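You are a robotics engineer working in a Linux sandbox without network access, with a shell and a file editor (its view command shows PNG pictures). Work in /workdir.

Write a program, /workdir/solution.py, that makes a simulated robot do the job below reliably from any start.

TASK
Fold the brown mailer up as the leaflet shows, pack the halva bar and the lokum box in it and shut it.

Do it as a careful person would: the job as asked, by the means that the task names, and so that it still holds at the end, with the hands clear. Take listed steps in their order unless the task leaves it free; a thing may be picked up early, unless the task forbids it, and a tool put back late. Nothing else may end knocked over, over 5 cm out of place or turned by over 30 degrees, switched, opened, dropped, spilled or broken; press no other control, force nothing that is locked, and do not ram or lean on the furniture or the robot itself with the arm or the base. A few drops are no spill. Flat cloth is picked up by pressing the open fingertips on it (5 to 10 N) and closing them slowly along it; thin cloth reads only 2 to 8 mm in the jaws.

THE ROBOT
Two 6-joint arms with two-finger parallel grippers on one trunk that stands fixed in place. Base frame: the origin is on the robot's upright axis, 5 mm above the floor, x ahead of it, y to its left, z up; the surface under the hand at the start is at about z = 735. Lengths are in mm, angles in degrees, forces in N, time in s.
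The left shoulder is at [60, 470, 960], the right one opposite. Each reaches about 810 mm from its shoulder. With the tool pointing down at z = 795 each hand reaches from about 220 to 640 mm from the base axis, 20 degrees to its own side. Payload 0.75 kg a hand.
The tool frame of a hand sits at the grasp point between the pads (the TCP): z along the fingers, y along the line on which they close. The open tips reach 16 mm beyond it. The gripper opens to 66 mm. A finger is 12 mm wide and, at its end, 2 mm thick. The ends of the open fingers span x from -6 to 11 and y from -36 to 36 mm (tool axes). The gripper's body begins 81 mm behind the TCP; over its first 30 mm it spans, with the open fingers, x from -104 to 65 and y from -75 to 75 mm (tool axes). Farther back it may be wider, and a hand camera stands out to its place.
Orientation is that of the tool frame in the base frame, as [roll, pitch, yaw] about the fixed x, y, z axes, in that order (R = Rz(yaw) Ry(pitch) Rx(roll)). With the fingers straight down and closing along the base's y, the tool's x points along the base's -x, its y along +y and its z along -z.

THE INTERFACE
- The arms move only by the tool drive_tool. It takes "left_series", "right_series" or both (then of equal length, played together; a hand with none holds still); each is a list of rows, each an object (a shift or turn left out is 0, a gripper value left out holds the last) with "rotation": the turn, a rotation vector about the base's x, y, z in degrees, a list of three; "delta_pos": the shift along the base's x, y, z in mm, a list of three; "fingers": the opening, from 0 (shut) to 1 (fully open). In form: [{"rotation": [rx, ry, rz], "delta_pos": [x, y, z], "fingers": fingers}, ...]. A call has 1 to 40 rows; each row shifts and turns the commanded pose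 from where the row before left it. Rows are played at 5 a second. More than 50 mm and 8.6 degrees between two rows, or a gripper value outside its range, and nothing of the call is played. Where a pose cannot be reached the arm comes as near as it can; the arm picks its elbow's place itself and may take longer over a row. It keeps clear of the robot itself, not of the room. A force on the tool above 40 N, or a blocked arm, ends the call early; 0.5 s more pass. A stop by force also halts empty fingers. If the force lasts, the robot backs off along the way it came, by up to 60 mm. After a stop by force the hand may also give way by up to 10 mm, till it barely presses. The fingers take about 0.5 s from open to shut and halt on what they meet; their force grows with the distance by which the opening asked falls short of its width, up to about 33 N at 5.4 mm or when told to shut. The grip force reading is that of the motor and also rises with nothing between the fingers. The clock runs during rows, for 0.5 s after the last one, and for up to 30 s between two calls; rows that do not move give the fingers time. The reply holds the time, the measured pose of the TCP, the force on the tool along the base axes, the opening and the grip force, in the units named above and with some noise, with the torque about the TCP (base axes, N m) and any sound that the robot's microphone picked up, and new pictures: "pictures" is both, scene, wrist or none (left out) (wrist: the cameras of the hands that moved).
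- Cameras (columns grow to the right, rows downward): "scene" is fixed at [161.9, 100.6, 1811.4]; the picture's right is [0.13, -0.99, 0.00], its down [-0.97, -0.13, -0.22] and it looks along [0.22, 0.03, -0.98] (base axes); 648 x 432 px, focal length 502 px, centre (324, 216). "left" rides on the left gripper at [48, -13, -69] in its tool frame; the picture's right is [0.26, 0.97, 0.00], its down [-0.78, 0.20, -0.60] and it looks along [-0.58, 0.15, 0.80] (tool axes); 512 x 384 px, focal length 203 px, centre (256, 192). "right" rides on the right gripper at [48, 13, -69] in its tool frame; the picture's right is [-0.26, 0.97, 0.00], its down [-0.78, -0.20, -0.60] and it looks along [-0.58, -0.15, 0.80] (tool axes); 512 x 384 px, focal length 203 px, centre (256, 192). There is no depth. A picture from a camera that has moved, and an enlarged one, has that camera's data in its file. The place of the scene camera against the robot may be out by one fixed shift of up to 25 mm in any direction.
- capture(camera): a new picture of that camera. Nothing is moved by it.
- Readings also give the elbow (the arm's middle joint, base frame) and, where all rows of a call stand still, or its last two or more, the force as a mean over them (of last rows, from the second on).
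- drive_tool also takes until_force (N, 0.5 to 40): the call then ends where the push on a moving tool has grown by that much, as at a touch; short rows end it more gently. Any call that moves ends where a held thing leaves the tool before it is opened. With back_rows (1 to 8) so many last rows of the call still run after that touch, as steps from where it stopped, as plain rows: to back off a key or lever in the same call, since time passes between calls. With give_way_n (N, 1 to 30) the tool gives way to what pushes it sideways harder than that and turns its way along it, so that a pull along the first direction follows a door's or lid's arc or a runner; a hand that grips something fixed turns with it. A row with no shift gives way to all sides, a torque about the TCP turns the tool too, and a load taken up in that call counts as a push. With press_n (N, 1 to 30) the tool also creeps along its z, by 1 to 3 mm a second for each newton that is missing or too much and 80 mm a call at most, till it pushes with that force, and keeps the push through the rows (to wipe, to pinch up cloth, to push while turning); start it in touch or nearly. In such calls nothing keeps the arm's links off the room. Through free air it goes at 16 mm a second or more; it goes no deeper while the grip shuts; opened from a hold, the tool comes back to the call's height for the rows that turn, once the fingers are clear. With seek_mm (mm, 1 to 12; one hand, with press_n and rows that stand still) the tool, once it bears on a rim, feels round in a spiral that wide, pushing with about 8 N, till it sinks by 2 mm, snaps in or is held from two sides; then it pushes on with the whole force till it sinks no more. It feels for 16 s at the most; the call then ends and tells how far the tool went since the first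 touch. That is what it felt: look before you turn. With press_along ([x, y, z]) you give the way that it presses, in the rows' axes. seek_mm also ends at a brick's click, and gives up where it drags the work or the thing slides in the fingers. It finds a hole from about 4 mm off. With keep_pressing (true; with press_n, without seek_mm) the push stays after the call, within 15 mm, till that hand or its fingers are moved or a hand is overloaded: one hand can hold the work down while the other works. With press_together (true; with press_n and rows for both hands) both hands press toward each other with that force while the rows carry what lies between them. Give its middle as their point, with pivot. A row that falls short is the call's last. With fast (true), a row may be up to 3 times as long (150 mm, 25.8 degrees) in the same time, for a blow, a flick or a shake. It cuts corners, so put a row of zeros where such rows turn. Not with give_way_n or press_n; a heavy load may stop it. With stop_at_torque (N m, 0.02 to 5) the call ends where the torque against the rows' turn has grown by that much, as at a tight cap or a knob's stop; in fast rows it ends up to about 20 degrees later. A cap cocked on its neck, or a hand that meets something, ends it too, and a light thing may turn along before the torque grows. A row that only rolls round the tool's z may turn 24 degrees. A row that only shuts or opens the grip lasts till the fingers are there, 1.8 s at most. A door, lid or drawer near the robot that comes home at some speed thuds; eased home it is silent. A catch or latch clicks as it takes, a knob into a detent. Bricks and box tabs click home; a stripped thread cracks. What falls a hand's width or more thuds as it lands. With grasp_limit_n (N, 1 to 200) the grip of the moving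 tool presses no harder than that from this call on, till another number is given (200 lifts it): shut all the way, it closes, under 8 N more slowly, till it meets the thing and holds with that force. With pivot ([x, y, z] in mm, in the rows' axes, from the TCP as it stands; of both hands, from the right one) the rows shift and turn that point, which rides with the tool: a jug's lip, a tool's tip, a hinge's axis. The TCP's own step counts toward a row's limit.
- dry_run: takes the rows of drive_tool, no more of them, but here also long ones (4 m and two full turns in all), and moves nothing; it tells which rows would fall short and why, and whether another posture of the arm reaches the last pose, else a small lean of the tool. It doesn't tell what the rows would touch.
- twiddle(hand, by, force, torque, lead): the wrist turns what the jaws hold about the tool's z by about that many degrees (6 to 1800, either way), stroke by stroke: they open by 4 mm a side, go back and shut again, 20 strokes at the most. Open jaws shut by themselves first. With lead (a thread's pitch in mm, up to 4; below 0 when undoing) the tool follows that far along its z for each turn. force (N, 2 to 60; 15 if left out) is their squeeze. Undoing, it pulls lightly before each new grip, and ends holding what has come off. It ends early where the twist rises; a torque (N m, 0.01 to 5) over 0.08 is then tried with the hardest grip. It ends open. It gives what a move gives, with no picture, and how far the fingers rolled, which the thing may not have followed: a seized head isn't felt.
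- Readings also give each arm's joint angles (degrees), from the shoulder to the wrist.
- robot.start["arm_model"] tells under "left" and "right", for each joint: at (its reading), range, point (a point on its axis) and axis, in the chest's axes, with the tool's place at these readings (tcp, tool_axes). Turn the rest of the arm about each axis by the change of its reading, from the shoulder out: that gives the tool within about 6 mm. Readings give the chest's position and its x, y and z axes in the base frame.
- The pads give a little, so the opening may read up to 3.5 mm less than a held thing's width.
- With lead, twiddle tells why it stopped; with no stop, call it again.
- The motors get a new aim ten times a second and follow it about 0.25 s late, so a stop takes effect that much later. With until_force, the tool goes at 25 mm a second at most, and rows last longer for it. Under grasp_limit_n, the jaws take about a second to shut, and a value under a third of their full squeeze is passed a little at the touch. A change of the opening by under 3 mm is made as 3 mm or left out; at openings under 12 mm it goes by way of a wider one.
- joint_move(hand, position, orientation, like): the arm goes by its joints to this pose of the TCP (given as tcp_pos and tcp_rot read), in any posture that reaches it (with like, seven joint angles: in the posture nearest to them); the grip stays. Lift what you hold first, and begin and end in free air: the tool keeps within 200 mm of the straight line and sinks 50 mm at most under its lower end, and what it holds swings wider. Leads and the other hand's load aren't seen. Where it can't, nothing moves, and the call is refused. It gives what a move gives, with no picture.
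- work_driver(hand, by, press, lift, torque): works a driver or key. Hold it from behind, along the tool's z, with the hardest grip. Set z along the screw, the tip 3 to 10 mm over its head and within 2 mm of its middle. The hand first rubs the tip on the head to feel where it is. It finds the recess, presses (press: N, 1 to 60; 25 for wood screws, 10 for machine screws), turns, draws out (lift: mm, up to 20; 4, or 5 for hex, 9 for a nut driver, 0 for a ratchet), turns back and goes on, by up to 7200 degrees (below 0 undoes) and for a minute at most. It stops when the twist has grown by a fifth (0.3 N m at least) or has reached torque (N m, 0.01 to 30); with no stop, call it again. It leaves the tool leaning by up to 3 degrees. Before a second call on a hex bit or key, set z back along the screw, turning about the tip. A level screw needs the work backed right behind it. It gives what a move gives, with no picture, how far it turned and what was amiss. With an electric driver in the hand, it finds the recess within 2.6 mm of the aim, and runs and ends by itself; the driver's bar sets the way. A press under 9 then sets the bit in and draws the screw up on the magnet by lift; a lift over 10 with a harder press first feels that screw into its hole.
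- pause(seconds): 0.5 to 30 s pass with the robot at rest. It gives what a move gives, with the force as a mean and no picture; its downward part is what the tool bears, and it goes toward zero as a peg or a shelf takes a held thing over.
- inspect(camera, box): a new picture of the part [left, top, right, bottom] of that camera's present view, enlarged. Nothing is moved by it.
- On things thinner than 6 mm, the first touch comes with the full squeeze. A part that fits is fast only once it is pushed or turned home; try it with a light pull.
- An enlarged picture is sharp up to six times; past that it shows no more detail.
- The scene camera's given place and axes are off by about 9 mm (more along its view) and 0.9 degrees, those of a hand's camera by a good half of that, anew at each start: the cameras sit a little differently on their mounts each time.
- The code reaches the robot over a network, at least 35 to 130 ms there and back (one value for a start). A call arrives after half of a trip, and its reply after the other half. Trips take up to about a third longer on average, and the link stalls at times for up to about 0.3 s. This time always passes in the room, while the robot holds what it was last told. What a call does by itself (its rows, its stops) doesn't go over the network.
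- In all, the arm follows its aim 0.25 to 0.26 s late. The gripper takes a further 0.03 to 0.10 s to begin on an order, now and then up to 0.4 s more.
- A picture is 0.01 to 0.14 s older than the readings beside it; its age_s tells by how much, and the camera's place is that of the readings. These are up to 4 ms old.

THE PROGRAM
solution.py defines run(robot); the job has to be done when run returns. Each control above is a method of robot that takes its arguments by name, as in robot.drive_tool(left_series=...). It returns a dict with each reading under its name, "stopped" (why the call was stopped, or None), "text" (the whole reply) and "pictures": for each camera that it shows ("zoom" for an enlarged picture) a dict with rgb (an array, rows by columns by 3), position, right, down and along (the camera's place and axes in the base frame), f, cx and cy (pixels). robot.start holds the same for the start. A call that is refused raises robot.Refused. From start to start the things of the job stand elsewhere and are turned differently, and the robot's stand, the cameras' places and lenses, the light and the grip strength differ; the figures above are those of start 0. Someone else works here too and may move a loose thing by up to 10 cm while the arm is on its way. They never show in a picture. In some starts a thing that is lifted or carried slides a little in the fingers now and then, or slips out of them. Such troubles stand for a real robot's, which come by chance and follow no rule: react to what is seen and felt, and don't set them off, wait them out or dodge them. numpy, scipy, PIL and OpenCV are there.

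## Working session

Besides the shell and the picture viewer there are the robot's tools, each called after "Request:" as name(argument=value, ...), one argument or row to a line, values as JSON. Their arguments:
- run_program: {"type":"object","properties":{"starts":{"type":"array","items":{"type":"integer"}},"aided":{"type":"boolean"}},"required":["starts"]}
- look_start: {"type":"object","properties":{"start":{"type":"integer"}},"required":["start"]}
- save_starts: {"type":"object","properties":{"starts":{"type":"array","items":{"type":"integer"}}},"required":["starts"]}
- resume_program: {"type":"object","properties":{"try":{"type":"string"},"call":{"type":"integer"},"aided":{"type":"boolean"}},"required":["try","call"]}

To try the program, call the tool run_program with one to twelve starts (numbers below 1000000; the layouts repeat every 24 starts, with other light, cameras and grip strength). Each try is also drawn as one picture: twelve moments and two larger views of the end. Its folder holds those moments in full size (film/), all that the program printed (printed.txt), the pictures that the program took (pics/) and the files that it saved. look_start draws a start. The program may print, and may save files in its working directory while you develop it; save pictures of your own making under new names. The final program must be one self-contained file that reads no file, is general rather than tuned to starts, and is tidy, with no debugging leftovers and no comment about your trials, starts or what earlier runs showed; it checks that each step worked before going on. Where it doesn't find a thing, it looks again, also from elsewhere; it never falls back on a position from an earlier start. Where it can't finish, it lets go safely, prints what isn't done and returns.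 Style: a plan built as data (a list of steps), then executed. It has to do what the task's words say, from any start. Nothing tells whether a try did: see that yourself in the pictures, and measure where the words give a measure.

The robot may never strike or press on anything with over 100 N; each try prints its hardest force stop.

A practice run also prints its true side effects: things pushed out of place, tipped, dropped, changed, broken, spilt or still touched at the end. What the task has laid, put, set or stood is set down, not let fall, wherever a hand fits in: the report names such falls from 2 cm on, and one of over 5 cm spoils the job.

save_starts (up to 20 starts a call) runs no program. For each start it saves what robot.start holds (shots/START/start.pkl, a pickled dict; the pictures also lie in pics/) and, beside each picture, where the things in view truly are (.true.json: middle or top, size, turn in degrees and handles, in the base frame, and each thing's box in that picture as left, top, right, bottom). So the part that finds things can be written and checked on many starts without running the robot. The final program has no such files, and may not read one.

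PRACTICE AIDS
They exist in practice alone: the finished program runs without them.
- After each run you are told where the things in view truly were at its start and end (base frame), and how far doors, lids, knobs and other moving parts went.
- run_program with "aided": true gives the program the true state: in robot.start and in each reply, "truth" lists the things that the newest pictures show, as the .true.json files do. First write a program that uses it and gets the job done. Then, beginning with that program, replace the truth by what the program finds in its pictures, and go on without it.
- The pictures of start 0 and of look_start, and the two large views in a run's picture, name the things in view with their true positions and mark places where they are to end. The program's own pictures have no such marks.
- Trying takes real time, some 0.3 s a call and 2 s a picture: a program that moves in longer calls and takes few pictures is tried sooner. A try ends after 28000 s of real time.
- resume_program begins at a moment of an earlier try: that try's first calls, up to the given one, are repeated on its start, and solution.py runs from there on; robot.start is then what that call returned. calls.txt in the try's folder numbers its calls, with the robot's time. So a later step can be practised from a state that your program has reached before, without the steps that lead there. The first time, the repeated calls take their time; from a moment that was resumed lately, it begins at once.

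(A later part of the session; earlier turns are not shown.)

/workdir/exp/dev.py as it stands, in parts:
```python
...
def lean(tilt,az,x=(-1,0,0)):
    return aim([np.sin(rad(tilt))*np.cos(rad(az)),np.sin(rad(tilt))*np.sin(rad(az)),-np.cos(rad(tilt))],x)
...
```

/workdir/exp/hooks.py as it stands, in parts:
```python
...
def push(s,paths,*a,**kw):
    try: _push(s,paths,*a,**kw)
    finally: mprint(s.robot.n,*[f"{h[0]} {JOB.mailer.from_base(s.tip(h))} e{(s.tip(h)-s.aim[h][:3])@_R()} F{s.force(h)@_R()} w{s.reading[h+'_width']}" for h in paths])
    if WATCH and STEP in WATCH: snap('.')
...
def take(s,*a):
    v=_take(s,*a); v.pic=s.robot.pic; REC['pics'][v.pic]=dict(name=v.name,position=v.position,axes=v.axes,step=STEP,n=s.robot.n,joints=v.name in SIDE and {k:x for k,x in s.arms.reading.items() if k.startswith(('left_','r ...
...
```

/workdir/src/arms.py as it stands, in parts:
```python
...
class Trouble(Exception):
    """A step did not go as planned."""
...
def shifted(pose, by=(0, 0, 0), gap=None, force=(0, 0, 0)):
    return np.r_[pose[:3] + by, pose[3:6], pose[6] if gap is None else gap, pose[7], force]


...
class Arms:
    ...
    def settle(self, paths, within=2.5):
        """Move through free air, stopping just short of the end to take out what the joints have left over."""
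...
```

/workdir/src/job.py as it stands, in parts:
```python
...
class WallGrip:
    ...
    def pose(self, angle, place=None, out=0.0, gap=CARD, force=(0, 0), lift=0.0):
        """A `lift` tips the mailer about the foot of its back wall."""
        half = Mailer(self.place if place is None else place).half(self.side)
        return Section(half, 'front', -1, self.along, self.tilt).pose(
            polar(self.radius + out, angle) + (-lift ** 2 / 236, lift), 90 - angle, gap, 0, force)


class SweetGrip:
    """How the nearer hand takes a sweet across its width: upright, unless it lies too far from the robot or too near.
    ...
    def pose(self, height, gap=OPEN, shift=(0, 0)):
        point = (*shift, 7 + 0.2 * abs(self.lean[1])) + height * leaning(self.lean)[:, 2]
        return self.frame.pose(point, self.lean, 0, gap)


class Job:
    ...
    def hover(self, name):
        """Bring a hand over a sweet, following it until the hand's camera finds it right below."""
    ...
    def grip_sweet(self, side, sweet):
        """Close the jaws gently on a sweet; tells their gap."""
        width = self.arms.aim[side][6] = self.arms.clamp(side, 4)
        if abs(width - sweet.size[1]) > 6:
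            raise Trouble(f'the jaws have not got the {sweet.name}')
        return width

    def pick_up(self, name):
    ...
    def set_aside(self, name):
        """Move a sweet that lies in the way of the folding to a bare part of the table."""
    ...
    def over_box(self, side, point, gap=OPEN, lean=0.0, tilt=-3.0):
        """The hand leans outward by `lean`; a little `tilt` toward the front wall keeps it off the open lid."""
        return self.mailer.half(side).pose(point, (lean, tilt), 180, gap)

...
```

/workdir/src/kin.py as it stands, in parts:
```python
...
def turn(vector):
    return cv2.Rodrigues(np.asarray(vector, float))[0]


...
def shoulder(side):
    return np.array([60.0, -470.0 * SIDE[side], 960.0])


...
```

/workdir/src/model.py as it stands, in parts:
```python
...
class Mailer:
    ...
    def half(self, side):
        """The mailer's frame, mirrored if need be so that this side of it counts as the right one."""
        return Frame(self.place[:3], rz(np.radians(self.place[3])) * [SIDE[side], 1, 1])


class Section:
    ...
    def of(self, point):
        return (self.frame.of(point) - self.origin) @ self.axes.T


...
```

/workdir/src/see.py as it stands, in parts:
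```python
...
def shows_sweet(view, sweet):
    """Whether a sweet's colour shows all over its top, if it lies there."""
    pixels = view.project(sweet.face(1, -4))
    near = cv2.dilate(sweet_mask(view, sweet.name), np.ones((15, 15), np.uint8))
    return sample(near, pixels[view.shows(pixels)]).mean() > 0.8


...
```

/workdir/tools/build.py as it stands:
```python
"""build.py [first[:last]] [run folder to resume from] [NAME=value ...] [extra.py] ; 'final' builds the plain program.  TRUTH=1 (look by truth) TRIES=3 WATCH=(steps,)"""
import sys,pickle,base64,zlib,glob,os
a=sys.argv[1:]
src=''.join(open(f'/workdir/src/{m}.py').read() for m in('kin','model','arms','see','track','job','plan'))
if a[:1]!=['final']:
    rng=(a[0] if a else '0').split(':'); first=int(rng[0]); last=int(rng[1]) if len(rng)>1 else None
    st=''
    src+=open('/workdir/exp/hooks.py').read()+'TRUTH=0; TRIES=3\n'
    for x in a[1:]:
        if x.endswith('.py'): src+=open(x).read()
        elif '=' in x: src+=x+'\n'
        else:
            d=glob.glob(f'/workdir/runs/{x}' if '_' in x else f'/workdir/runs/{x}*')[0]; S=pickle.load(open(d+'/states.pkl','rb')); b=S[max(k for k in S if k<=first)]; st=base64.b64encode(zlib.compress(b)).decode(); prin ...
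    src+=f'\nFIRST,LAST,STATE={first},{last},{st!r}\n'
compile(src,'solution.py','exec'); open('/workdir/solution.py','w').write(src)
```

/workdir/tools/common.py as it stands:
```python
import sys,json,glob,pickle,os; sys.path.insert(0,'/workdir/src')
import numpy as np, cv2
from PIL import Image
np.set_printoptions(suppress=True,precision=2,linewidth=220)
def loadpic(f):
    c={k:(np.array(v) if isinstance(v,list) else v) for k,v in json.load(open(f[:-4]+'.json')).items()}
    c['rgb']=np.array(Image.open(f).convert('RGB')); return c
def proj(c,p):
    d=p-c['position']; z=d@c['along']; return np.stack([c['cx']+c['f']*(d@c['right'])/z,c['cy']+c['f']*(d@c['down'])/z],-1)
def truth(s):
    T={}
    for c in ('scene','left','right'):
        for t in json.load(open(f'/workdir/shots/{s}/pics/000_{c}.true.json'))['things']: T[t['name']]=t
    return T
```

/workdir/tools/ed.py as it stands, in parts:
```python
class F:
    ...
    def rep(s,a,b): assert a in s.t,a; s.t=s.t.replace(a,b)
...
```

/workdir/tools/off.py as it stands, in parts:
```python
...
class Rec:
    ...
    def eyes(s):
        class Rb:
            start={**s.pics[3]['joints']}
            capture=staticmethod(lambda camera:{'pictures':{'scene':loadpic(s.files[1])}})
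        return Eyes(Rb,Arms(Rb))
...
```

```bash
cd /workdir && cat tools/ed.py && PYTHONPATH=tools python3 - <<'E'
from ed import F
with F('job') as f:
    f.rep('''    def pick_up(self, name):
        grip = self.hover(name)
        self.arms.settle({grip.side: [grip.pose(55), grip.pose(23)]})
        if not shows_sweet(self.eyes.take(grip.side), grip.sweet):
            raise Trouble(f'the {name} has been moved')
        self.arms.push({grip.side: grip.pose(0)})
        self.carried = grip
        return grip, self.grip_sweet(grip.side, grip.sweet)
''','''    def pick_up(self, grip):
        self.arms.settle({grip.side: [grip.pose(55), grip.pose(23)]})
        if not shows_sweet(self.eyes.take(grip.side), grip.sweet):
            raise Trouble(f'the {grip.sweet.name} has been moved')
        self.arms.push({grip.side: grip.pose(0)})
        self.carried = grip
        return self.grip_sweet(grip.side, grip.sweet)
''')
    f.rep('''            (grip, width), goal = self.pick_up(name), SweetGrip(spot)
            goal.lean = grip.lean * (1, 0)
''','''            grip, goal = self.hover(name), SweetGrip(spot)
            width, goal.lean = self.pick_up(grip), grip.lean * (1, 0)
''')
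    f.rep('''        grip, width = self.pick_up(name)
        side, lean, lifted''','''        grip = self.hover(name)
        if grip.lean[0] > 8:  # leaning so, the hand would not reach into the box
            self.set_aside(name)
            grip = self.hover(name)
        width = self.pick_up(grip)
        side, lean, lifted''')
with F('kin') as f:
    f.rep('''shoulder(side))



def rear''','''shoulder(side))


def rear''')
E
grep -n "pick_up" exp/hooks.py; python3 tools/build.py 15:16 100_start136; cat exp/hooks.py
```

```text
class F:
    def __init__(s,n): s.p='/workdir/'+(n if '/' in n else f'src/{n}.py'); s.t=open(s.p).read()
    def __enter__(s): return s
    def __exit__(s,e,*a):
        if e is None: open(s.p,'w').write(s.t)
    def rep(s,a,b): assert a in s.t,a; s.t=s.t.replace(a,b)
    def cut(s,a,b,new): i=s.t.index(a); k=s.t.index(b,i+1) if b else len(s.t); s.t=s.t[:i]+new+s.t[k:]
resume 100_start136 call 334

import pickle,builtins,traceback,time,base64,zlib
_LOG=open('out.txt','w'); _MV=open('moves.txt','w')
def print(*a):
    builtins.print(*a,file=_LOG,flush=True); builtins.print(*a,file=_MV,flush=True)
def mprint(*a): builtins.print(*a,file=_MV,flush=True)
np.set_printoptions(suppress=True,precision=1,linewidth=200)
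A=lambda *v: np.array(v,float)
def short(n): return ''.join(w[0].upper() if w in SIDE else w[0] if (w in('front','back') and 'ear' in n) else w[:2].capitalize() if ' ' in n else w for w in n.split())
def true_name(n):
    n=n.replace('brown mailer ','')
    for a,b in ((' wall top',' top'),(' wall',''),('lid wing','wing'),('tuck flap','flap')): n=n.replace(a,b)
    return n
class Proxy:
    def __init__(s,robot,n=0):
        s._r=robot; s.n=n; s.start=robot.start; s.Refused=robot.Refused; s.angles={}; s.place=None; s.tilt=0; s.things={}; s.seen={}; s.told={}; s.pic=0; s.note(robot.start)
    def note(s,r):
        for t in r.get('truth',[]) if r.get('pictures') else []:
            k=true_name(t['name']); s.things[k]=t; s.seen[k]=s.n
            if 'now' in t: s.angles[k]=t['now']
            if t['name']=='brown mailer': s.place=np.r_[t['centre'],wrap(t['yaw'],-90)]; s.tilt=t['tilt']
    def __getattr__(s,name):
        f=getattr(s._r,name)
        def call(**kw):
            s.n+=1; r=f(**kw); s.note(r); s.pic+=name in('capture','inspect')
            if name=='drive_tool':
                ex=[l[:150] for l in r['text'].split('\n') if not l.startswith(('time_s','left_','right_','chest','stops so far','left joints','right joints'))]
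                if ex: print('   !',s.n,*ex)
            return r
        return call
    def tell(s,tag='',age=3):
        if s.place is None: return
        new={k:f'{s.angles[k]:.0f}'+'?'*(s.seen.get(k,-9)<=s.n-age) for k in PANELS if k in s.angles}
        print(s.n,' T',tag,s.place.astype(int),'?'*(s.seen['brown mailer']<=s.n-age)+(f'tilt{s.tilt}' if s.tilt else ''),' '.join(f'{short(k)}={v}' for k,v in new.items() if abs(s.angles[k]-s.told.get(k,0))>1.6))
        s.told.update({k:v for k,v in s.angles.items() if abs(v-s.told.get(k,0))>1.6})
        for k in SWEETS:
            if k in s.things:
                t=s.things[k]; p=A(*t['centre'],t['yaw'],t['tilt'])
                if np.abs(p-s.told.get(k,0)).max()>2.5: print('      ',k,p.astype(int)); s.told[k]=p
_push,_clamp,_take=Arms.push,Arms.clamp,Eyes.take
def push(s,paths,*a,**kw):
    try: _push(s,paths,*a,**kw)
    finally: mprint(s.robot.n,*[f"{h[0]} {JOB.mailer.from_base(s.tip(h))} e{(s.tip(h)-s.aim[h][:3])@_R()} F{s.force(h)@_R()} w{s.reading[h+'_width']}" for h in paths])
    if WATCH and STEP in WATCH: snap('.')
def clamp(s,h,*a):
    w=_clamp(s,h,*a); mprint(s.robot.n,'clamp',h,a,w,s.reading[h+'_finger_force']); return w
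def take(s,*a):
    v=_take(s,*a); v.pic=s.robot.pic; REC['pics'][v.pic]=dict(name=v.name,position=v.position,axes=v.axes,step=STEP,n=s.robot.n,joints=v.name in SIDE and {k:x for k,x in s.arms.reading.items() if k.startswith(('left_','right_'))}); return v
def _R(): return rz(np.radians(JOB.mailer.place[3]))
Arms.push,Arms.clamp,Eyes.take=push,clamp,take
REC=dict(pics={},looks=[]); STEP=0; WATCH=()
def snap(tag='',cam='scene',at=(0,0,30),radius=220):
    v=JOB.eyes.take(cam,JOB.mailer.to_base(at),radius) if cam=='scene' else JOB.eyes.take(cam)
    ROBOT.tell(tag,1)
_track=track
def track(mailer,views,expected,*a):
    r=ROBOT; r.tell(age=5)
    if r.place is not None and not hasattr(JOB,'off'): JOB.off=mailer.place-r.place; print('off',JOB.off)
    REC['looks'].append(dict(step=STEP,n=r.n,pics=[v.pic for v in views],before=(mailer.place.copy(),dict(mailer.angles)),expected=expected,things=dict(r.things),seen=dict(r.seen),off=getattr(JOB,'off',None),hands={h:JOB.arms.where(h) for h in SIDE}))
    if TRUTH: return Mailer(np.r_[r.place[:2]+JOB.off[:2],mailer.place[2],r.place[3]+JOB.off[3]],{**mailer.angles,**expected,**{k:v for k,v in r.angles.items() if r.seen.get(k,0)>r.n-5}}),0
    t=time.process_time(); m,fit=_track(mailer,views,expected,*a); REC['looks'][-1]['found']=(m.place.copy(),dict(m.angles))
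    if r.place is None: print(r.n,' S',m.place.round().astype(int),' '.join(f'{short(k)}={m[k]:.0f}' for k in PANELS if abs(m[k]-mailer[k])>3))
    else:
        e=m.place-r.place-JOB.off; bad=' '.join(f'{short(k)}={m[k]:.0f}({r.angles[k]:.0f})' for k in r.angles if abs(m[k]-r.angles[k])>(6 if k in('front','back','lid','flap') else 12) and r.seen.get(k,0)>r.n-5)
        if bad or np.abs(e).max()>3: print('      SEEN',e,bad)
    if fit>.05: print('      MISFIT',round(float(fit),3))
    mprint('track time',round(time.process_time()-t,1)); return m,fit
def state(job):
    return dict(arms={k:v for k,v in vars(job.arms).items() if k not in('robot','reading')},error=job.eyes.error,white=job.eyes.white,mailer=(job.mailer.place,job.mailer.angles),grip=job.grip and vars(job.grip),
        extra={k:v for k,v in vars(job).items() if k not in('robot','arms','eyes','mailer','grip','carried','sweets')},sweets={k:(k,v.foot,v.yaw,v.slope) for k,v in job.sweets.items()},n=ROBOT.n,angles=ROBOT.angles)
def run(robot):
    global JOB,ROBOT,STEP
    st=pickle.loads(zlib.decompress(base64.b64decode(STATE))) if STATE else None
    ROBOT=robot=Proxy(robot,st['n'] if st else 0); JOB=job=Job(robot); states={}
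    if st:
        vars(job.arms).update(st['arms']); job.eyes.error=st['error']; job.eyes.white=st['white']; job.mailer=Mailer(*st['mailer']); vars(job).update(st['extra']); job.sweets={k:Sweet(*v) for k,v in st.get('sweets',{}).items()}
        job.grip=st['grip'] and WallGrip(**st['grip']); robot.angles={**st['angles'],**robot.angles}
    for STEP,step in list(enumerate(PLAN))[FIRST:LAST]:
        print(f'== {STEP} {step.name} (call {robot.n}, {job.arms.reading.get("time_s")} s)')
        try: ok=carry_out(job,step._replace(tries=min(step.tries,TRIES) if step.tries==3 else step.tries))
        except Exception as e: ok=False; print(traceback.format_exc()[-900:])
        REC['white']=job.eyes.white; pickle.dump(REC,open('rec.pkl','wb'))
        if not ok: print('FAILED',STEP,step.name); builtins.print('FAILED',STEP,step.name); break
        states[STEP+1]=pickle.dumps(state(job)); pickle.dump(states,open('states.pkl','wb'))
    print('end',robot.n,job.arms.reading.get('time_s'))
```

Request:
resume_program(
  try="100_start136",
  call=334,
)

```text
start 136: the program ran to its end; ended at 964 s after 126 calls; force stops 0; side effects: none; picture: runs/101_start136/film.png
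truly, at the start (base frame, mm): brown mailer middle [293.0, -2.0, 738.0], turned -90.0 degrees; halva bar middle [266.0, 358.0, 746.0], turned -101.0 degrees; brown mailer inside top [297.0, -2.0, 740.0], turned -90.0 degrees; lokum box middle [466.0, -291.0, 746.0], turned -17.0 degrees; brown mailer left wall top middle [292.0, 160.0, 738.0], turned to 0.0 degrees (shut 90.0, open 0.0); brown mailer left inner wall middle [292.0, 194.0, 738.0], turned to 0.0 degrees (shut 90.0, open 0.0); brown mailer right wall top middle [294.0, -165.0, 738.0], turned to 0.0 degrees (shut 90.0, open 0.0); brown mailer left outer wall middle [292.0, 127.0, 738.0], turned to -0.0 degrees (shut 90.0, open 0.0); brown mailer right outer wall middle [293.0, -131.0, 738.0], turned to -0.0 degrees (shut 90.0, open 0.0); brown mailer right inner wall middle [294.0, -199.0, 738.0], turned to 0.0 degrees (shut 90.0, open 0.0); brown mailer left back ear middle [380.0, 119.0, 738.0], turned to 0.0 degrees (shut 90.0, open 0.0); brown mailer right back ear middle [382.0, -123.0, 738.0], turned to 0.0 degrees (shut 90.0, open 0.0); brown mailer left front ear middle [204.0, 118.0, 738.0], turned to -0.0 degrees (shut 90.0, open 0.0); brown mailer right front ear middle [205.0, -124.0, 738.0], turned to -0.0 degrees (shut 90.0, open 0.0); brown mailer left lid wing middle [471.0, 108.0, 738.0], turned to 0.0 degrees (shut 90.0, open 0.0); brown mailer right lid wing middle [472.0, -111.0, 738.0], turned to 0.0 degrees (shut 90.0, open 0.0)
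truly, at the end (base frame, mm): brown mailer middle [369.0, 0.0, 738.0], turned -90.0 degrees; halva bar middle [236.0, 419.0, 746.0], turned -7.0 degrees; brown mailer inside top [373.0, 0.0, 740.0], turned -90.0 degrees; lokum box middle [460.0, -325.0, 746.0], turned 0.0 degrees; brown mailer left lid wing middle [429.0, 109.0, 858.0], turned to 0.1 degrees (shut 90.0, open 0.0); brown mailer right lid wing middle [428.0, -110.0, 858.0], turned to 0.4 degrees (shut 90.0, open 0.0); brown mailer left wall top middle [370.0, 95.0, 800.0], turned to 84.9 degrees (shut 90.0, open 0.0); brown mailer right wall top middle [368.0, -96.0, 800.0], turned to 84.3 degrees (shut 90.0, open 0.0); brown mailer left outer wall middle [370.0, 98.0, 769.0], turned to 89.6 degrees (shut 90.0, open 0.0); brown mailer left front ear middle [337.0, 95.0, 768.0], turned to 89.5 degrees (shut 90.0, open 0.0); brown mailer left inner wall middle [370.0, 91.0, 770.0], turned to 94.4 degrees (shut 90.0, open 0.0); brown mailer right outer wall middle [368.0, -99.0, 769.0], turned to 89.6 degrees (shut 90.0, open 0.0); brown mailer right inner wall middle [368.0, -92.0, 770.0], turned to 95.0 degrees (shut 90.0, open 0.0); brown mailer tuck flap middle [430.0, -1.0, 941.0], turned to -2.8 degrees (shut 90.0, open 0.0); brown mailer lid middle [429.0, -1.0, 857.0], turned to 0.7 degrees (shut 90.0, open 0.0); brown mailer front wall middle [310.0, 0.0, 769.0], turned to 89.4 degrees (shut 90.0, open 0.0)
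truly, parts that move: brown mailer left wall top turns from 90 (shut) to 0 (open) degrees: 0 at the start, 0 to 99.1 on the way, 84.9 at the end; brown mailer left inner wall turns from 90 (shut) to 0 (open) degrees: 0 at the start, 0 to 108.1 on the way, 94.4 at the end; brown mailer right wall top turns from 90 (shut) to 0 (open) degrees: 0 at the start, 0 to 99.4 on the way, 84.3 at the end; brown mailer left outer wall turns from 90 (shut) to 0 (open) degrees: -0 at the start, -0.1 to 90.4 on the way, 89.6 at the end; brown mailer right outer wall turns from 90 (shut) to 0 (open) degrees: -0 at the start, -0 to 90.4 on the way, 89.6 at the end; brown mailer right inner wall turns from 90 (shut) to 0 (open) degrees: 0 at the start, 0 to 107.7 on the way, 95 at the end; brown mailer left back ear turns from 90 (shut) to 0 (open) degrees: 0 at the start, -0.1 to 141.8 on the way, 89.5 at the end; brown mailer right back ear turns from 90 (shut) to 0 (open) degrees: 0 at the start, -0.1 to 142.4 on the way, 89.5 at the end
FAILED 15 pack the halva bar
```

```bash
cd /workdir && cat runs/101_start136/out.txt | cut -c1-220; head -40 runs/101_start136/moves.txt | cut -c1-200; ls runs/101_start136/pics | head -30
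```

```text
== 15 pack the halva bar (call 335, 736.4 s)
343  S [366  -1 740 -90] 
   ! 351 stopped in row 6 (left hand): the held thing left the tool; the commanded pose is now the measured one
pack the halva bar: stopped in row 6 (left hand): the held thing left the tool; the commanded pose is now the measured one
359  S [366   0 740 -90] 
pack the halva bar: the halva bar has been moved
374  S [366   0 740 -90] 
   ! 389 left hand out of reach, approached as far as the arm can: row 11 (row 11: the arm would meet the robot's body; short by 1.0 mm and 6.0 degrees)
pack the halva bar: left hand out of reach, approached as far as the arm can: row 11 (row 11: the arm would meet the robot's body; short by 1.0 mm and 6.0 degrees)
398  S [366  -1 740 -90] 
   ! 409 left hand out of reach, approached as far as the arm can: row 11 (row 11: the arm would meet the robot's body; short by 1.0 mm and 3.0 degrees)
   ! 410 left hand out of reach, approached as far as the arm can: row 1 (row 1: the arm would meet the robot's body; short by 3.0 mm and 5.0 degrees)
   ! 411 left hand out of reach, approached as far as the arm can: row 1 (row 1: the arm would meet the robot's body; short by 2.0 mm and 8.0 degrees)
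pack the halva bar: left hand out of reach, approached as far as the arm can: row 1 (row 1: the arm would meet the robot's body; short by 2.0 mm and 8.0 degrees)
420  S [366   0 740 -90] 
   ! 431 left hand out of reach, approached as far as the arm can: row 12 (row 12: the arm would meet the robot's body; short by 1.0 mm and 6.0 degrees)
pack the halva bar: left hand out of reach, approached as far as the arm can: row 12 (row 12: the arm would meet the robot's body; short by 1.0 mm and 6.0 degrees)
440  S [366   0 740 -90] 
   ! 451 left hand out of reach, approached as far as the arm can: row 12 (row 12: the arm would meet the robot's body; short by 1.0 mm and 6.0 degrees)
pack the halva bar: left hand out of reach, approached as far as the arm can: row 12 (row 12: the arm would meet the robot's body; short by 1.0 mm and 6.0 degrees)
460  S [366   0 740 -90] 
FAILED 15 pack the halva bar
end 460 964.1
== 15 pack the halva bar (call 335, 736.4 s)
336 l [-123.8    0.5   45.1] e[-1.1  0.5  2.2] F[-3.8 -5.9  4.8] w65.9 r [121.5   1.7  46.4] e[-1.3  1.7  3.5] F[ 3.4 -3.7  4.3] w63.7
337 l [-111.3    0.2   34.4] e[0.7 0.2 0.4] F[-5.  -5.   5.2] w65.9 r [112.4   0.5  34. ] e[ 0.4  0.5 -0. ] F[ 3.6 -3.7  4.6] w63.7
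338 l [-137.8   -7.6   35.3] e[-0.4  0.8 -0.7] F[-0.6  5.6 -5.6] w65.9 r [64.3  6.5 35.3] e[ 2.   2.7 -0.7] F[ 9.8 -4.9  3.6] w63.7
339 l [-246.6  -16.3  162.3] e[ 0.6 -1.2 -1.7] F[ 3.1  6.8 -4.4] w65.9 r [172.5   8.1 160.3] e[ 0.4 -2.4 -3.7] F[-3.6  5.4 -4.7] w63.7
340 l [-257.   -27.5  183.5] e[-2.  -0.1  0. ] F[-1.6 -0.4 -5.2] w65.9 r [255.3 -27.8 184.4] e[ 0.3 -0.4  0.9] F[ 1.6  0.3 -5.3] w63.7
340
341
343  S [366  -1 740 -90] 
track time 0.8
343
344 l [-493.1  -97.6  101.6] e[ 0.3 -0.6  1.1] F[-0.   1.7  3.2] w65.9
346 l [-489.4  -79.3   43.4] e[1.2 2.4 0.9] F[-1.5  2.6  3.8] w65.9
347 l [-489.9  -81.    28.4] e[ 0.7  0.7 -0.1] F[1.  2.3 2.7] w65.9
349 l [-490.4  -80.9    6.6] e[0.2 0.9 1.1] F[0.8 2.3 3. ] w65.9
350 clamp left (4,) 44.8 5.0
   ! 351 stopped in row 6 (left hand): the held thing left the tool; the commanded pose is now the measured one
351 l [-491.   -80.9   22. ] e[0. 0. 0.] F[-0.1  1.7  0.8] w21.4
pack the halva bar: stopped in row 6 (left hand): the held thing left the tool; the commanded pose is now the measured one
352 l [-490.8  -78.3   23.1] e[0.2 2.6 1.1] F[-1.5 -1.3 -4. ] w0.0
354 r [256.  -30.7 183.9] e[ 1.1 -1.2 -0.7] F[ 2.3 -3.8 -1.9] w63.7
355 l [-490.2  -80.7  124.2] e[0.1 0.8 1.3] F[ 0.7 -1.1 -5.1] w41.6
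356 l [-256.   -31.3  181.9] e[-1.8  2.4 -1.6] F[-1.9 -7.3 -0.5] w64.3
356
357
359  S [366   0 740 -90] 
track time 0.5
360 l [ 13.8 -33.2 121.6] e[-1.2 -3.2  1.6] F[-14.7  -6.6  -0.3] w64.3
362 l [-189.   -32.3  150.5] e[1.  2.7 0.5] F[ 6.7  5.5 -1.6] w64.3
362
363 l [-494.4  -94.4   99.8] e[-1.6 -0.6 -0.7] F[0.1 1.4 3.9] w64.3
365 l [-486.7  -77.9   44.3] e[2.1 1.5 1.8] F[-1.   2.3  4.3] w64.3
366 l [-488.6  -79.7   28.3] e[ 0.1 -0.4 -0.2] F[0.6 1.5 1.9] w64.3
pack the halva bar: the halva bar has been moved
368 l [-489.   -80.7   27.4] e[-0.3 -0.9 -0.9] F[-1.4  3.7  0.1] w64.3
369 r [258.1 -32.6 183.2] e[ 1.5 -1.5 -0.7] F[ 1.  -1.9 -1.2] w63.7
370 l [-487.5  -82.5  127.3] e[ 0.9 -1.9 -0.2] F[ 0.4 -0.2 -5.6] w64.3
371 l [-254.   -33.1  181.4] e[ 0.6 -1.2 -2.1] F[-2.3 -6.6  0. ] w64.3
371
372
382_right.json
382_right.png
383_scene.json
383_scene.png
389_zoom.json
389_zoom.png
390_left.json
390_left.png
391_right.json
391_right.png
393_left.json
393_left.png
396_left.json
396_left.png
405_zoom.json
405_zoom.png
406_left.json
406_left.png
407_right.json
407_right.png
410_left.json
410_left.png
413_left.json
413_left.png
416_left.json
416_left.png
421_zoom.json
421_zoom.png
422_left.json
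422_left.png
```

```bash
cd /workdir && sed -n '/the sweets/,$p' src/see.py; cat tools/off.py
```

```text
"""offline access to recorded runs: R=Rec('084_start2'); R.view(k) ; R.looks"""
import sys; sys.path.insert(0,'/workdir/tools')
from common import *
for m_ in('kin','model','arms','see','track','job','plan'): exec(compile(open(f'/workdir/src/{m_}.py').read(),f'/workdir/src/{m_}.py','exec'))
class Rec:
    def __init__(s,run):
        s.d=f'/workdir/runs/{run}'; s.name=run; s.rec=pickle.load(open(s.d+'/rec.pkl','rb')); s.looks=s.rec['looks']; s.pics=s.rec['pics']
        s.files=[None]+sorted((f for f in glob.glob(s.d+'/pics/*.png') if not os.path.basename(f).startswith('000_')),key=lambda f:int(os.path.basename(f).split('_')[0]))
    def view(s,k,raw=False):
        p=s.pics[k]; v=View(p['name'],loadpic(s.files[k]),p['joints']); v.file=s.files[k]
        if not raw: v.position,v.axes=p['position'],p['axes']; v.balance(s.rec['white'][v.name])
        return v
    def eyes(s):
        class Rb:
            start={**s.pics[3]['joints']}
            capture=staticmethod(lambda camera:{'pictures':{'scene':loadpic(s.files[1])}})
        return Eyes(Rb,Arms(Rb))
def show(ims,out='/workdir/view/a.png',cols=3,h=300):
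    ims=[np.repeat((np.clip(i,0,1)*255).astype(np.uint8)[...,None],3,2) if i.ndim==2 else i for i in ims]
    ims=[cv2.resize(i,(int(h*i.shape[1]/i.shape[0]),h),interpolation=cv2.INTER_AREA) for i in ims]; w=max(i.shape[1] for i in ims)
    M=np.zeros((h*((len(ims)+cols-1)//cols),w*min(cols,len(ims)),3),np.uint8)
    for k,i in enumerate(ims): M[k//cols*h:k//cols*h+h,k%cols*w:k%cols*w+i.shape[1]]=i
    Image.fromarray(M).save(out)
```

```bash
cd /workdir && sed -n 40,80p runs/101_start136/moves.txt | cut -c1-200; grep -n "class Sweet" src/see.py src/model.py; sed -n '/^class Sweet/,$p' src/model.py | head -40; sed -n '/^def sweet_/,$p' src/see.py | head -150; cat tools/reach.py
```

```text
372
374  S [366   0 740 -90] 
track time 0.5
375 l [ 13.  -28.9 122.5] e[-2.   1.1  2.5] F[-16.1  -7.1  -0.9] w64.3
377 l [-188.4  -33.7  149.5] e[ 1.6  1.3 -0.5] F[ 6.8  5.8 -1.3] w64.3
377
378 l [-492.7  -95.7   98.3] e[-1.7 -1.5 -2.2] F[ 1.3 -0.3  2.5] w64.3
379
380 l [-424.1 -120.1  102.2] e[1.6 1.8 1.7] F[0.6 0.7 2.8] w64.3
381
382 l [-394.2 -111.7  134.3] e[-0.5 -0.5  1.4] F[-0.5  1.2  4.3] w64.3
384 l [-418.3 -138.3   41.4] e[ 0.7  1.4 -0.4] F[1.5 1.9 3.4] w64.3
385 l [-419.5 -142.3   28.6] e[-0.6  0.5  0.4] F[1.  2.6 2.8] w64.3
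387 l [-419.3 -146.1    5.8] e[-0.4  1.8  0.1] F[-0.3  3.1  3.7] w64.3
388 clamp left (4,) 45.1 4.7
   ! 389 left hand out of reach, approached as far as the arm can: row 11 (row 11: the arm would meet the robot's body; short by 1.0 mm and 6.0 degrees)
389 l [-419.9 -142.5   22.1] e[0. 0. 0.] F[ 1.6  4.5 -5. ] w45.1
pack the halva bar: left hand out of reach, approached as far as the arm can: row 11 (row 11: the arm would meet the robot's body; short by 1.0 mm and 6.0 degrees)
390 l [-419.3 -140.5   23.7] e[0.6 1.9 1.7] F[ 0.2  0.  -7.4] w45.1
391 l [-418.4 -144.8    7.5] e[0.5 3.2 1.7] F[0.6 1.8 2.9] w44.8
393 r [258.5 -34.2 182.5] e[ 0.9 -1.7 -0.7] F[ 0.3 -1.8 -3. ] w63.7
394 l [-421.9 -126.7  105.6] e[-2.2 -2.9  0.8] F[-0.9 -2.3 -4.1] w65.0
395 l [-253.7  -34.8  179.9] e[ 0.9 -2.9 -3.6] F[-3.  -6.4 -0.3] w65.0
395
396
398  S [366  -1 740 -90] 
track time 0.4
399 l [ 13.  -28.9 122.8] e[-2.   1.1  2.8] F[-14.2  -6.7  -0.5] w65.0
401 l [-189.   -33.9  148. ] e[ 1.   1.1 -2. ] F[ 6.3  6.8 -0.9] w65.0
401
402 l [-418.6 -140.1   99.3] e[2.5 1.5 0.9] F[-0.1  2.   3.2] w65.0
404 l [-420.5 -137.3   43.1] e[-0.9  0.8  1.2] F[-0.8  2.4  3.3] w65.0
405 l [-419.4 -141.    27.3] e[ 0.1 -0.  -0.9] F[0.4 2.3 2.1] w65.0
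407 l [-418.8 -144.3    5.7] e[ 0.7  1.5 -0.1] F[-0.1  3.   3.1] w65.0
408 clamp left (4,) 45.1 5.2
   ! 409 left hand out of reach, approached as far as the arm can: row 11 (row 11: the arm would meet the robot's body; short by 1.0 mm and 3.0 degrees)
   ! 410 left hand out of reach, approached as far as the arm can: row 1 (row 1: the arm would meet the robot's body; short by 3.0 mm and 5.0 degrees)
   ! 411 left hand out of reach, approached as far as the arm can: row 1 (row 1: the arm would meet the robot's body; short by 2.0 mm and 8.0 degrees)
411 l [-420.2 -140.3   20.4] e[0. 0. 0.] F[ 1.   4.  -3.7] w45.1
pack the halva bar: left hand out of reach, approached as far as the arm can: row 1 (row 1: the arm would meet the robot's body; short by 2.0 mm and 8.0 degrees)
412 l [-419.8 -140.1   20.8] e[0.4 0.1 0.3] F[ 0.5 -0.6 -5.1] w45.1
src/see.py:159:class Sweet:
def sweet_mask(view, name):
    """Where a picture has a sweet's colour, which glare makes pale."""
    colour = np.array(SWEETS[name][1])
    share = view.colour @ colour / (colour @ colour)
    stray = np.abs(view.colour @ [colour[1], -colour[0]]) / (colour @ colour)
    mask = (share > np.interp(view.light, (0.6, 1), (0.45, 0.22))) & (stray < 0.55 * share) & (view.light > 0.13)
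    return cv2.morphologyEx(cv2.medianBlur(mask.astype(np.uint8), 3), cv2.MORPH_CLOSE, np.ones((5, 5), np.uint8))


def shows_sweet(view, sweet):
    """Whether a sweet's colour shows all over its top, if it lies there."""
    pixels = view.project(sweet.face(1, -4))
    near = cv2.dilate(sweet_mask(view, sweet.name), np.ones((15, 15), np.uint8))
    return sample(near, pixels[view.shows(pixels)]).mean() > 0.8


def bare_table(views, name):
    """A test of whether points all show nothing but the table, or this sweet, in one of these pictures."""
    masks = [((np.linalg.norm(view.colour, axis=-1) < 0.12) & (view.light > 0.45))
             | cv2.dilate(sweet_mask(view, name), np.ones((9, 9), np.uint8)) for view in views]
    return lambda points: np.max([sample(mask, view.project(points)) for mask, view in zip(masks, views)], 0).all()


def fit_sweet(view, hull, guess):
    """The sweet near a guess whose outline is most like this one, and by how many pixels it mostly differs."""
    ways = np.array([heading(angle)[:2] for angle in range(0, 360, 10)]).T

    def placed(x):
        return Sweet(guess.name, (*x[:2], guess.foot[2]), x[2], guess.slope)

    def misfit(x):
        drawn = view.project(np.r_[placed(x).face(-1), placed(x).face(1)])
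        return (drawn @ ways).max(0) - (hull @ ways).max(0) - 0.5

    fit = least_squares(misfit, [*guess.foot[:2], guess.yaw], loss='soft_l1')
    fit = least_squares(misfit, fit.x, loss='cauchy', f_scale=1.5)
    return placed(fit.x), np.percentile(np.abs(fit.fun), 75)


def find_sweet(view, name, ground):
    """A sweet that lies or leans on the ground at this height, or None, and whether it is seen whole."""
    size, glimpse = SWEETS[name][0], None
    contours = cv2.findContours(sweet_mask(view, name), cv2.RETR_EXTERNAL, cv2.CHAIN_APPROX_NONE)[0]
    for contour in sorted(contours, key=cv2.contourArea, reverse=True)[:6]:
        hull = cv2.convexHull(contour)[:, 0].astype(float)
        (x, y), (a, b), yaw = cv2.minAreaRect(view.onto(hull, ground + size[2])[:, :2].astype(np.float32))
        if cv2.contourArea(contour) < 40 or not (150 < x < 720 and abs(y) < 700 and 1000 < a * b < 15000):
            continue
        pixel = (np.array([x, y, ground]) - view.position) @ view.axes[:, 2] / view.focal
        for slope in (0, -33, 33):
            sweet, misfit = fit_sweet(view, hull, Sweet(name, (x, y, ground), yaw + 90 * (b > a), slope))
            if misfit < 1 + (1.5 if slope else 2.5) / pixel:
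                return sweet, True
            glimpse = glimpse or sweet
    return glimpse, False


class Eyes:
    """Takes pictures and knows, once calibrated, where the cameras truly are."""

    def __init__(self, robot, arms):
        self.robot, self.arms = robot, arms
        scene = View('scene', robot.capture(camera='scene')['pictures']['scene'], None)
        self.scene, self.given = scene, (scene.position, scene.axes)
        self.error = {name: np.zeros(6) for name in ('scene', *SIDE)}
        self.white = dict.fromkeys(self.error, (0, 0, 200))

    def mount(self, side):
        """A hand camera's place and axes in the tool frame."""
        s, error = SIDE[side], self.error[side]
        axes = Rotation.from_euler('xyz', [-36.7, 0, 90 + 14.8 * s], degrees=True).as_matrix()
        return np.array([48, 12.6 * s, -68.5]) + error[:3], turn(np.radians(error[3:])) @ axes

    def locate(self, view):
        if view.name == 'scene':
            error = self.error['scene']
            view.position, view.axes = self.given[0] + error[:3], turn(np.radians(error[3:])) @ self.given[1]
        else:
            (tcp, R), (position, axes) = self.arms.tool(view.name, view.reading), self.mount(view.name)
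            view.position, view.axes = tcp + R @ position, R @ axes
        return view

    def take(self, name, about=None, radius=300.0):
        """A new picture; for the scene camera, `about` a point enlarges the part around it."""
        if about is None:
            picture = self.robot.capture(camera=name)['pictures'][name]
        else:
            whole = self.locate(self.scene)
            half = min(whole.focal * radius / np.linalg.norm(about - whole.position) / whole.size[1], 0.5) * whole.size
            middle = np.clip(whole.project(about), half, whole.size - half)
            box = np.r_[middle - half, middle + half].astype(int).tolist()
            picture = self.robot.inspect(camera=name, box=box)['pictures']['zoom']
        return self.locate(View(name, picture, self.arms.reading, self.white[name]))

    def find_fingers(self, side, views):
        """Place a hand camera against its own open fingers, which stay dark in all its pictures."""
        dark = -np.log(np.percentile([view.light for view in views], 75, axis=0))
        view = views[0]

        def drawn(error):
            self.error[side] = error
            view.position, view.axes = self.mount(side)
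            return picture_normals(view, *FINGERS)

        def contrast(error):
            pixels, normals = drawn(error)
            return np.sum((sample(dark, pixels - 6 * normals) - sample(dark, pixels + 6 * normals))
                          * view.shows(pixels, 7))

        span = np.arange(-15, 16, 3.0)
        error = max((np.array([x, y, z, 0, 0, 0]) for x in span for y in span for z in span), key=contrast)
        for reach in (8, 4, 3):
            pixels, normals = drawn(error)
            found, fall = find_steps(-np.exp(-dark), pixels, normals, reach)
            use = (fall > 0.15) & view.shows(pixels, reach + 4)
            error = least_squares(lambda e: np.r_[((drawn(e)[0] - found) * normals).sum(1)[use], e[3:] / 0.5],
                                  error, loss='soft_l1').x
        drawn(error)
        return FINGERS[0][use], found[use], normals[use]

    def calibrate(self, views, height):
        """Fit the joints' zeros, the cameras' places and the flat blank's place to pictures of the blank."""
        views[0].balance(white_by_table(views[0], height))
        mailer, match = find_blank(views[0], height)
        if match < 0.4:
            raise Trouble('the flat mailer is not to be seen')
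        self.white = {name: white_by_card([view for view in views if view.name == name], mailer) for name in self.white}
        for view in views:
            view.balance(self.white[view.name])
        fingers = {side: self.find_fingers(side, [view for view in views if view.name == side]) for side in SIDE}
        lens = next(view for view in views if view.name != 'scene')
        edges = [self.match_blank(self.locate(view), mailer) for view in views]
        spread = np.r_[[2, 0.6, 0.6, 4, 2, 3] * 2, [8, 8, 8, 0.4, 0.4, 0.4] * 2, [15, 15, 15, 0.8, 0.8, 0.8]]

        def misfit(x):
            self.arms.zero = dict(zip(SIDE, np.radians(x[:12]).reshape(2, 6)))
            self.error = dict(zip((*SIDE, 'scene'), x[12:30].reshape(3, 6)))
            mailer.place = x[30:]
            parts = [x[:30] / spread]
            for side, (points, found, normals) in fingers.items():
                lens.position, lens.axes = self.mount(side)
                parts.append(((lens.project(points) - found) * normals).sum(1) * 2)
            for view, (points, found, normals) in zip(views, edges):
                parts.append(((self.locate(view).project(mailer.to_base(points)) - found) * normals).sum(1) / 3)
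            return parts

        x = np.r_[np.degrees(np.r_[self.arms.zero['left'], self.arms.zero['right']]),
                  self.error['left'], self.error['right'], self.error['scene'], mailer.place]
        for reach, softness in ((10, 3.0), (5, 1.0), (4, 1.0)):
            x = least_squares(lambda x: np.concatenate(misfit(x)), x, loss='cauchy', f_scale=softness,
import sys,re
src=''.join(open(f'/workdir/src/{m}.py').read() for m in('kin','model','arms','see','track','job','plan'))
exec(src)
class FakeArms:
    def __init__(s): s.worst=0; s.aim={h:OWN[h].pose((335,-255,925),(0,-35),-105,OPEN) for h in SIDE}; s.clamped={}; s.clicks=0; s.reading={'left_width':9,'right_width':9}
    def push(s,paths,*a):
        for h,p in paths.items():
            for q in np.atleast_2d(p): s.worst=max(s.worst,stretch(h,q)); s.aim[h]=q
    move=settle=push
    def clamp(s,*a): return 9
    def grip_card(s,*a): pass
    def release(s,*a): pass
    def wait(s,*a): pass
def job(place,angles):
    j=Job.__new__(Job); j.arms=FakeArms(); j.mailer=Mailer(place,angles); j.lid_hand='left'; j.grip=None; j.face_robot=lambda:0; j.look=lambda *a:0; return j
B={'front':89,'back':84,**{f'{s} {w} ear':88 for s in SIDE for w in('front','back')},'left outer':42,'right outer':42}
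L={**B,'back':88,'left outer':90,'left top':85,'left inner':95}; X={**L,'right outer':90,'right top':85,'right inner':95}; W={**X,'left wing':92,'right wing':92}; Fl={**W,'lid':32,'flap':56}
for x in (340,355,370,385,400):
  for y,yaw in ((-35,-90),(-35,-96),(0,-90)):
    o=[]
    for f,a,ang in ((Job.close_side_wall,'left',B),(Job.close_side_wall,'right',L),(Job.fold_wing,'right',X),(Job.fold_wing,'left',X),(Job.fold_flap,'right',W),(Job.shut_lid,'left',Fl)):
        j=job((x,y,735,yaw),ang); f(j,a); o.append(round(j.arms.worst))
    j=job((x,y,735,yaw),X); o.append(round(stretch('left',j.over_box('left',(0,-7,9)))))
    print(x,y,yaw,o)
```

View /workdir/runs/101_start136/film.png

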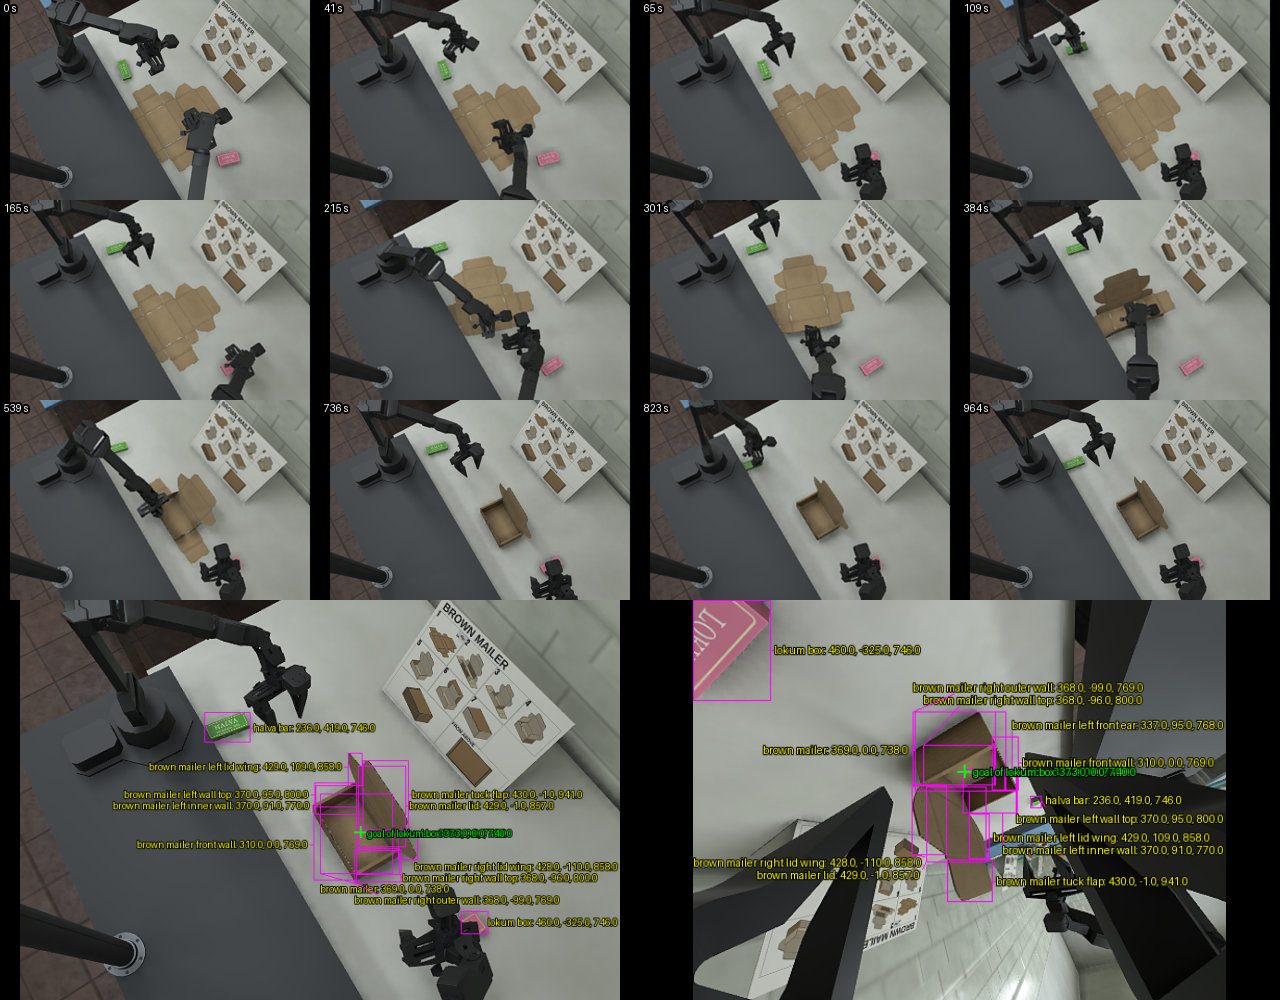

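```bash
cd /workdir && PYTHONPATH=tools python3 - <<'E'
from ed import F
with F('job') as f:
    f.rep('''    def pick_up(self, grip):
        self.arms.settle''','''    def pick_up(self, grip):
        """Lift a sweet a little, and bring it far enough from the robot for the hand to turn. Tells the jaws' gap."""
        self.arms.settle''')
    f.rep('''        self.carried = grip
        return self.grip_sweet(grip.side, grip.sweet)
''','''        self.carried, width = grip, self.grip_sweet(grip.side, grip.sweet)
        lifted = grip.pose(16, width)
        self.arms.push({grip.side: [lifted, shifted(lifted, (max(0, 305 - lifted[0]), 0, 0))]})
        return width
''')
    f.rep('''            arms.push({side: [grip.pose(20, width), goal.pose(20, width)]})
''','''            arms.push({side: goal.pose(18, width)})
''')
    f.rep('''        width = self.pick_up(grip)
        side, lean, lifted = grip.side, -grip.lean[0], grip.pose(15, width)
        way = [self.over_box(side, point, width, lean, tilt) for *point, tilt in (
            (*self.mailer.half(side).of(lifted[:3]), -3), (190, -22, 22, -3), (175, -18, 88, -8), (85, -12, 88, -8),
            (20, -10, 86, -6), (0, -7, 70, -3))]
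        self.packer[name] = side
        self.arms.push({side: [lifted, *way[:-1]]})
''','''        side, width, lean = grip.side, self.pick_up(grip), -grip.lean[0]
        way = [self.over_box(side, point, width, lean, tilt) for *point, tilt in (
            (*self.mailer.half(side).of(self.arms.aim[side][:3]), -3), (190, -22, 22, -3), (175, -18, 88, -8),
            (85, -12, 88, -8), (20, -10, 86, -6), (0, -7, 70, -3))]
        self.packer[name] = side
        self.arms.push({side: way[:-1]})
''')
E
python3 tools/build.py 15:16 100_start136
```

```text
resume 100_start136 call 334
```

Request:
resume_program(
  try="100_start136",
  call=334,
)

```text
start 136: the program ran to its end; ended at 789 s after 31 calls; force stops 0; side effects: none; picture: runs/102_start136/film.png
truly, at the start (base frame, mm): brown mailer middle [293.0, -2.0, 738.0], turned -90.0 degrees; halva bar middle [266.0, 358.0, 746.0], turned -101.0 degrees; brown mailer inside top [297.0, -2.0, 740.0], turned -90.0 degrees; lokum box middle [466.0, -291.0, 746.0], turned -17.0 degrees; brown mailer left wall top middle [292.0, 160.0, 738.0], turned to 0.0 degrees (shut 90.0, open 0.0); brown mailer left inner wall middle [292.0, 194.0, 738.0], turned to 0.0 degrees (shut 90.0, open 0.0); brown mailer right wall top middle [294.0, -165.0, 738.0], turned to 0.0 degrees (shut 90.0, open 0.0); brown mailer left outer wall middle [292.0, 127.0, 738.0], turned to -0.0 degrees (shut 90.0, open 0.0); brown mailer right outer wall middle [293.0, -131.0, 738.0], turned to -0.0 degrees (shut 90.0, open 0.0); brown mailer right inner wall middle [294.0, -199.0, 738.0], turned to 0.0 degrees (shut 90.0, open 0.0); brown mailer left back ear middle [380.0, 119.0, 738.0], turned to 0.0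 degrees (shut 90.0, open 0.0); brown mailer right back ear middle [382.0, -123.0, 738.0], turned to 0.0 degrees (shut 90.0, open 0.0); brown mailer left front ear middle [204.0, 118.0, 738.0], turned to -0.0 degrees (shut 90.0, open 0.0); brown mailer right front ear middle [205.0, -124.0, 738.0], turned to -0.0 degrees (shut 90.0, open 0.0); brown mailer left lid wing middle [471.0, 108.0, 738.0], turned to 0.0 degrees (shut 90.0, open 0.0); brown mailer right lid wing middle [472.0, -111.0, 738.0], turned to 0.0 degrees (shut 90.0, open 0.0)
truly, at the end (base frame, mm): brown mailer middle [369.0, 2.0, 738.0], turned -90.0 degrees; halva bar middle [365.0, 3.0, 749.0], turned 89.0 degrees; brown mailer inside top [373.0, 2.0, 740.0], turned -90.0 degrees; lokum box middle [460.0, -325.0, 746.0], turned 0.0 degrees; brown mailer left lid wing middle [432.0, 112.0, 858.0], turned to 0.1 degrees (shut 90.0, open 0.0); brown mailer right lid wing middle [431.0, -108.0, 858.0], turned to 0.4 degrees (shut 90.0, open 0.0); brown mailer left wall top middle [370.0, 98.0, 800.0], turned to 84.9 degrees (shut 90.0, open 0.0); brown mailer right wall top middle [369.0, -93.0, 800.0], turned to 84.3 degrees (shut 90.0, open 0.0); brown mailer left outer wall middle [370.0, 101.0, 769.0], turned to 89.6 degrees (shut 90.0, open 0.0); brown mailer left front ear middle [337.0, 98.0, 768.0], turned to 89.5 degrees (shut 90.0, open 0.0); brown mailer left inner wall middle [370.0, 94.0, 770.0], turned to 94.4 degrees (shut 90.0, open 0.0); brown mailer right outer wall middle [369.0, -96.0, 769.0], turned to 89.6 degrees (shut 90.0, open 0.0); brown mailer right front ear middle [335.0, -93.0, 768.0], turned to 89.5 degrees (shut 90.0, open 0.0); brown mailer right inner wall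 middle [369.0, -89.0, 770.0], turned to 94.9 degrees (shut 90.0, open 0.0); brown mailer tuck flap middle [436.0, 2.0, 941.0], turned to -2.8 degrees (shut 90.0, open 0.0); brown mailer lid middle [431.0, 2.0, 857.0], turned to -0.8 degrees (shut 90.0, open 0.0)
truly, parts that move: brown mailer left wall top turns from 90 (shut) to 0 (open) degrees: 0 at the start, 0 to 84.9 on the way, 84.9 at the end; brown mailer left inner wall turns from 90 (shut) to 0 (open) degrees: 0 at the start, 0 to 94.4 on the way, 94.4 at the end; brown mailer right wall top turns from 90 (shut) to 0 (open) degrees: 0 at the start, 0 to 84.3 on the way, 84.3 at the end; brown mailer left outer wall turns from 90 (shut) to 0 (open) degrees: -0 at the start, -0 to 90.4 on the way, 89.6 at the end; brown mailer right outer wall turns from 90 (shut) to 0 (open) degrees: -0 at the start, -0 to 90.4 on the way, 89.6 at the end; brown mailer right inner wall turns from 90 (shut) to 0 (open) degrees: 0 at the start, 0 to 95 on the way, 94.9 at the end; brown mailer left back ear turns from 90 (shut) to 0 (open) degrees: 0 at the start, 0 to 0 on the way, 0 at the end; brown mailer right back ear turns from 90 (shut) to 0 (open) degrees: 0 at the start, 0 to 0 on the way, 0 at the end
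```

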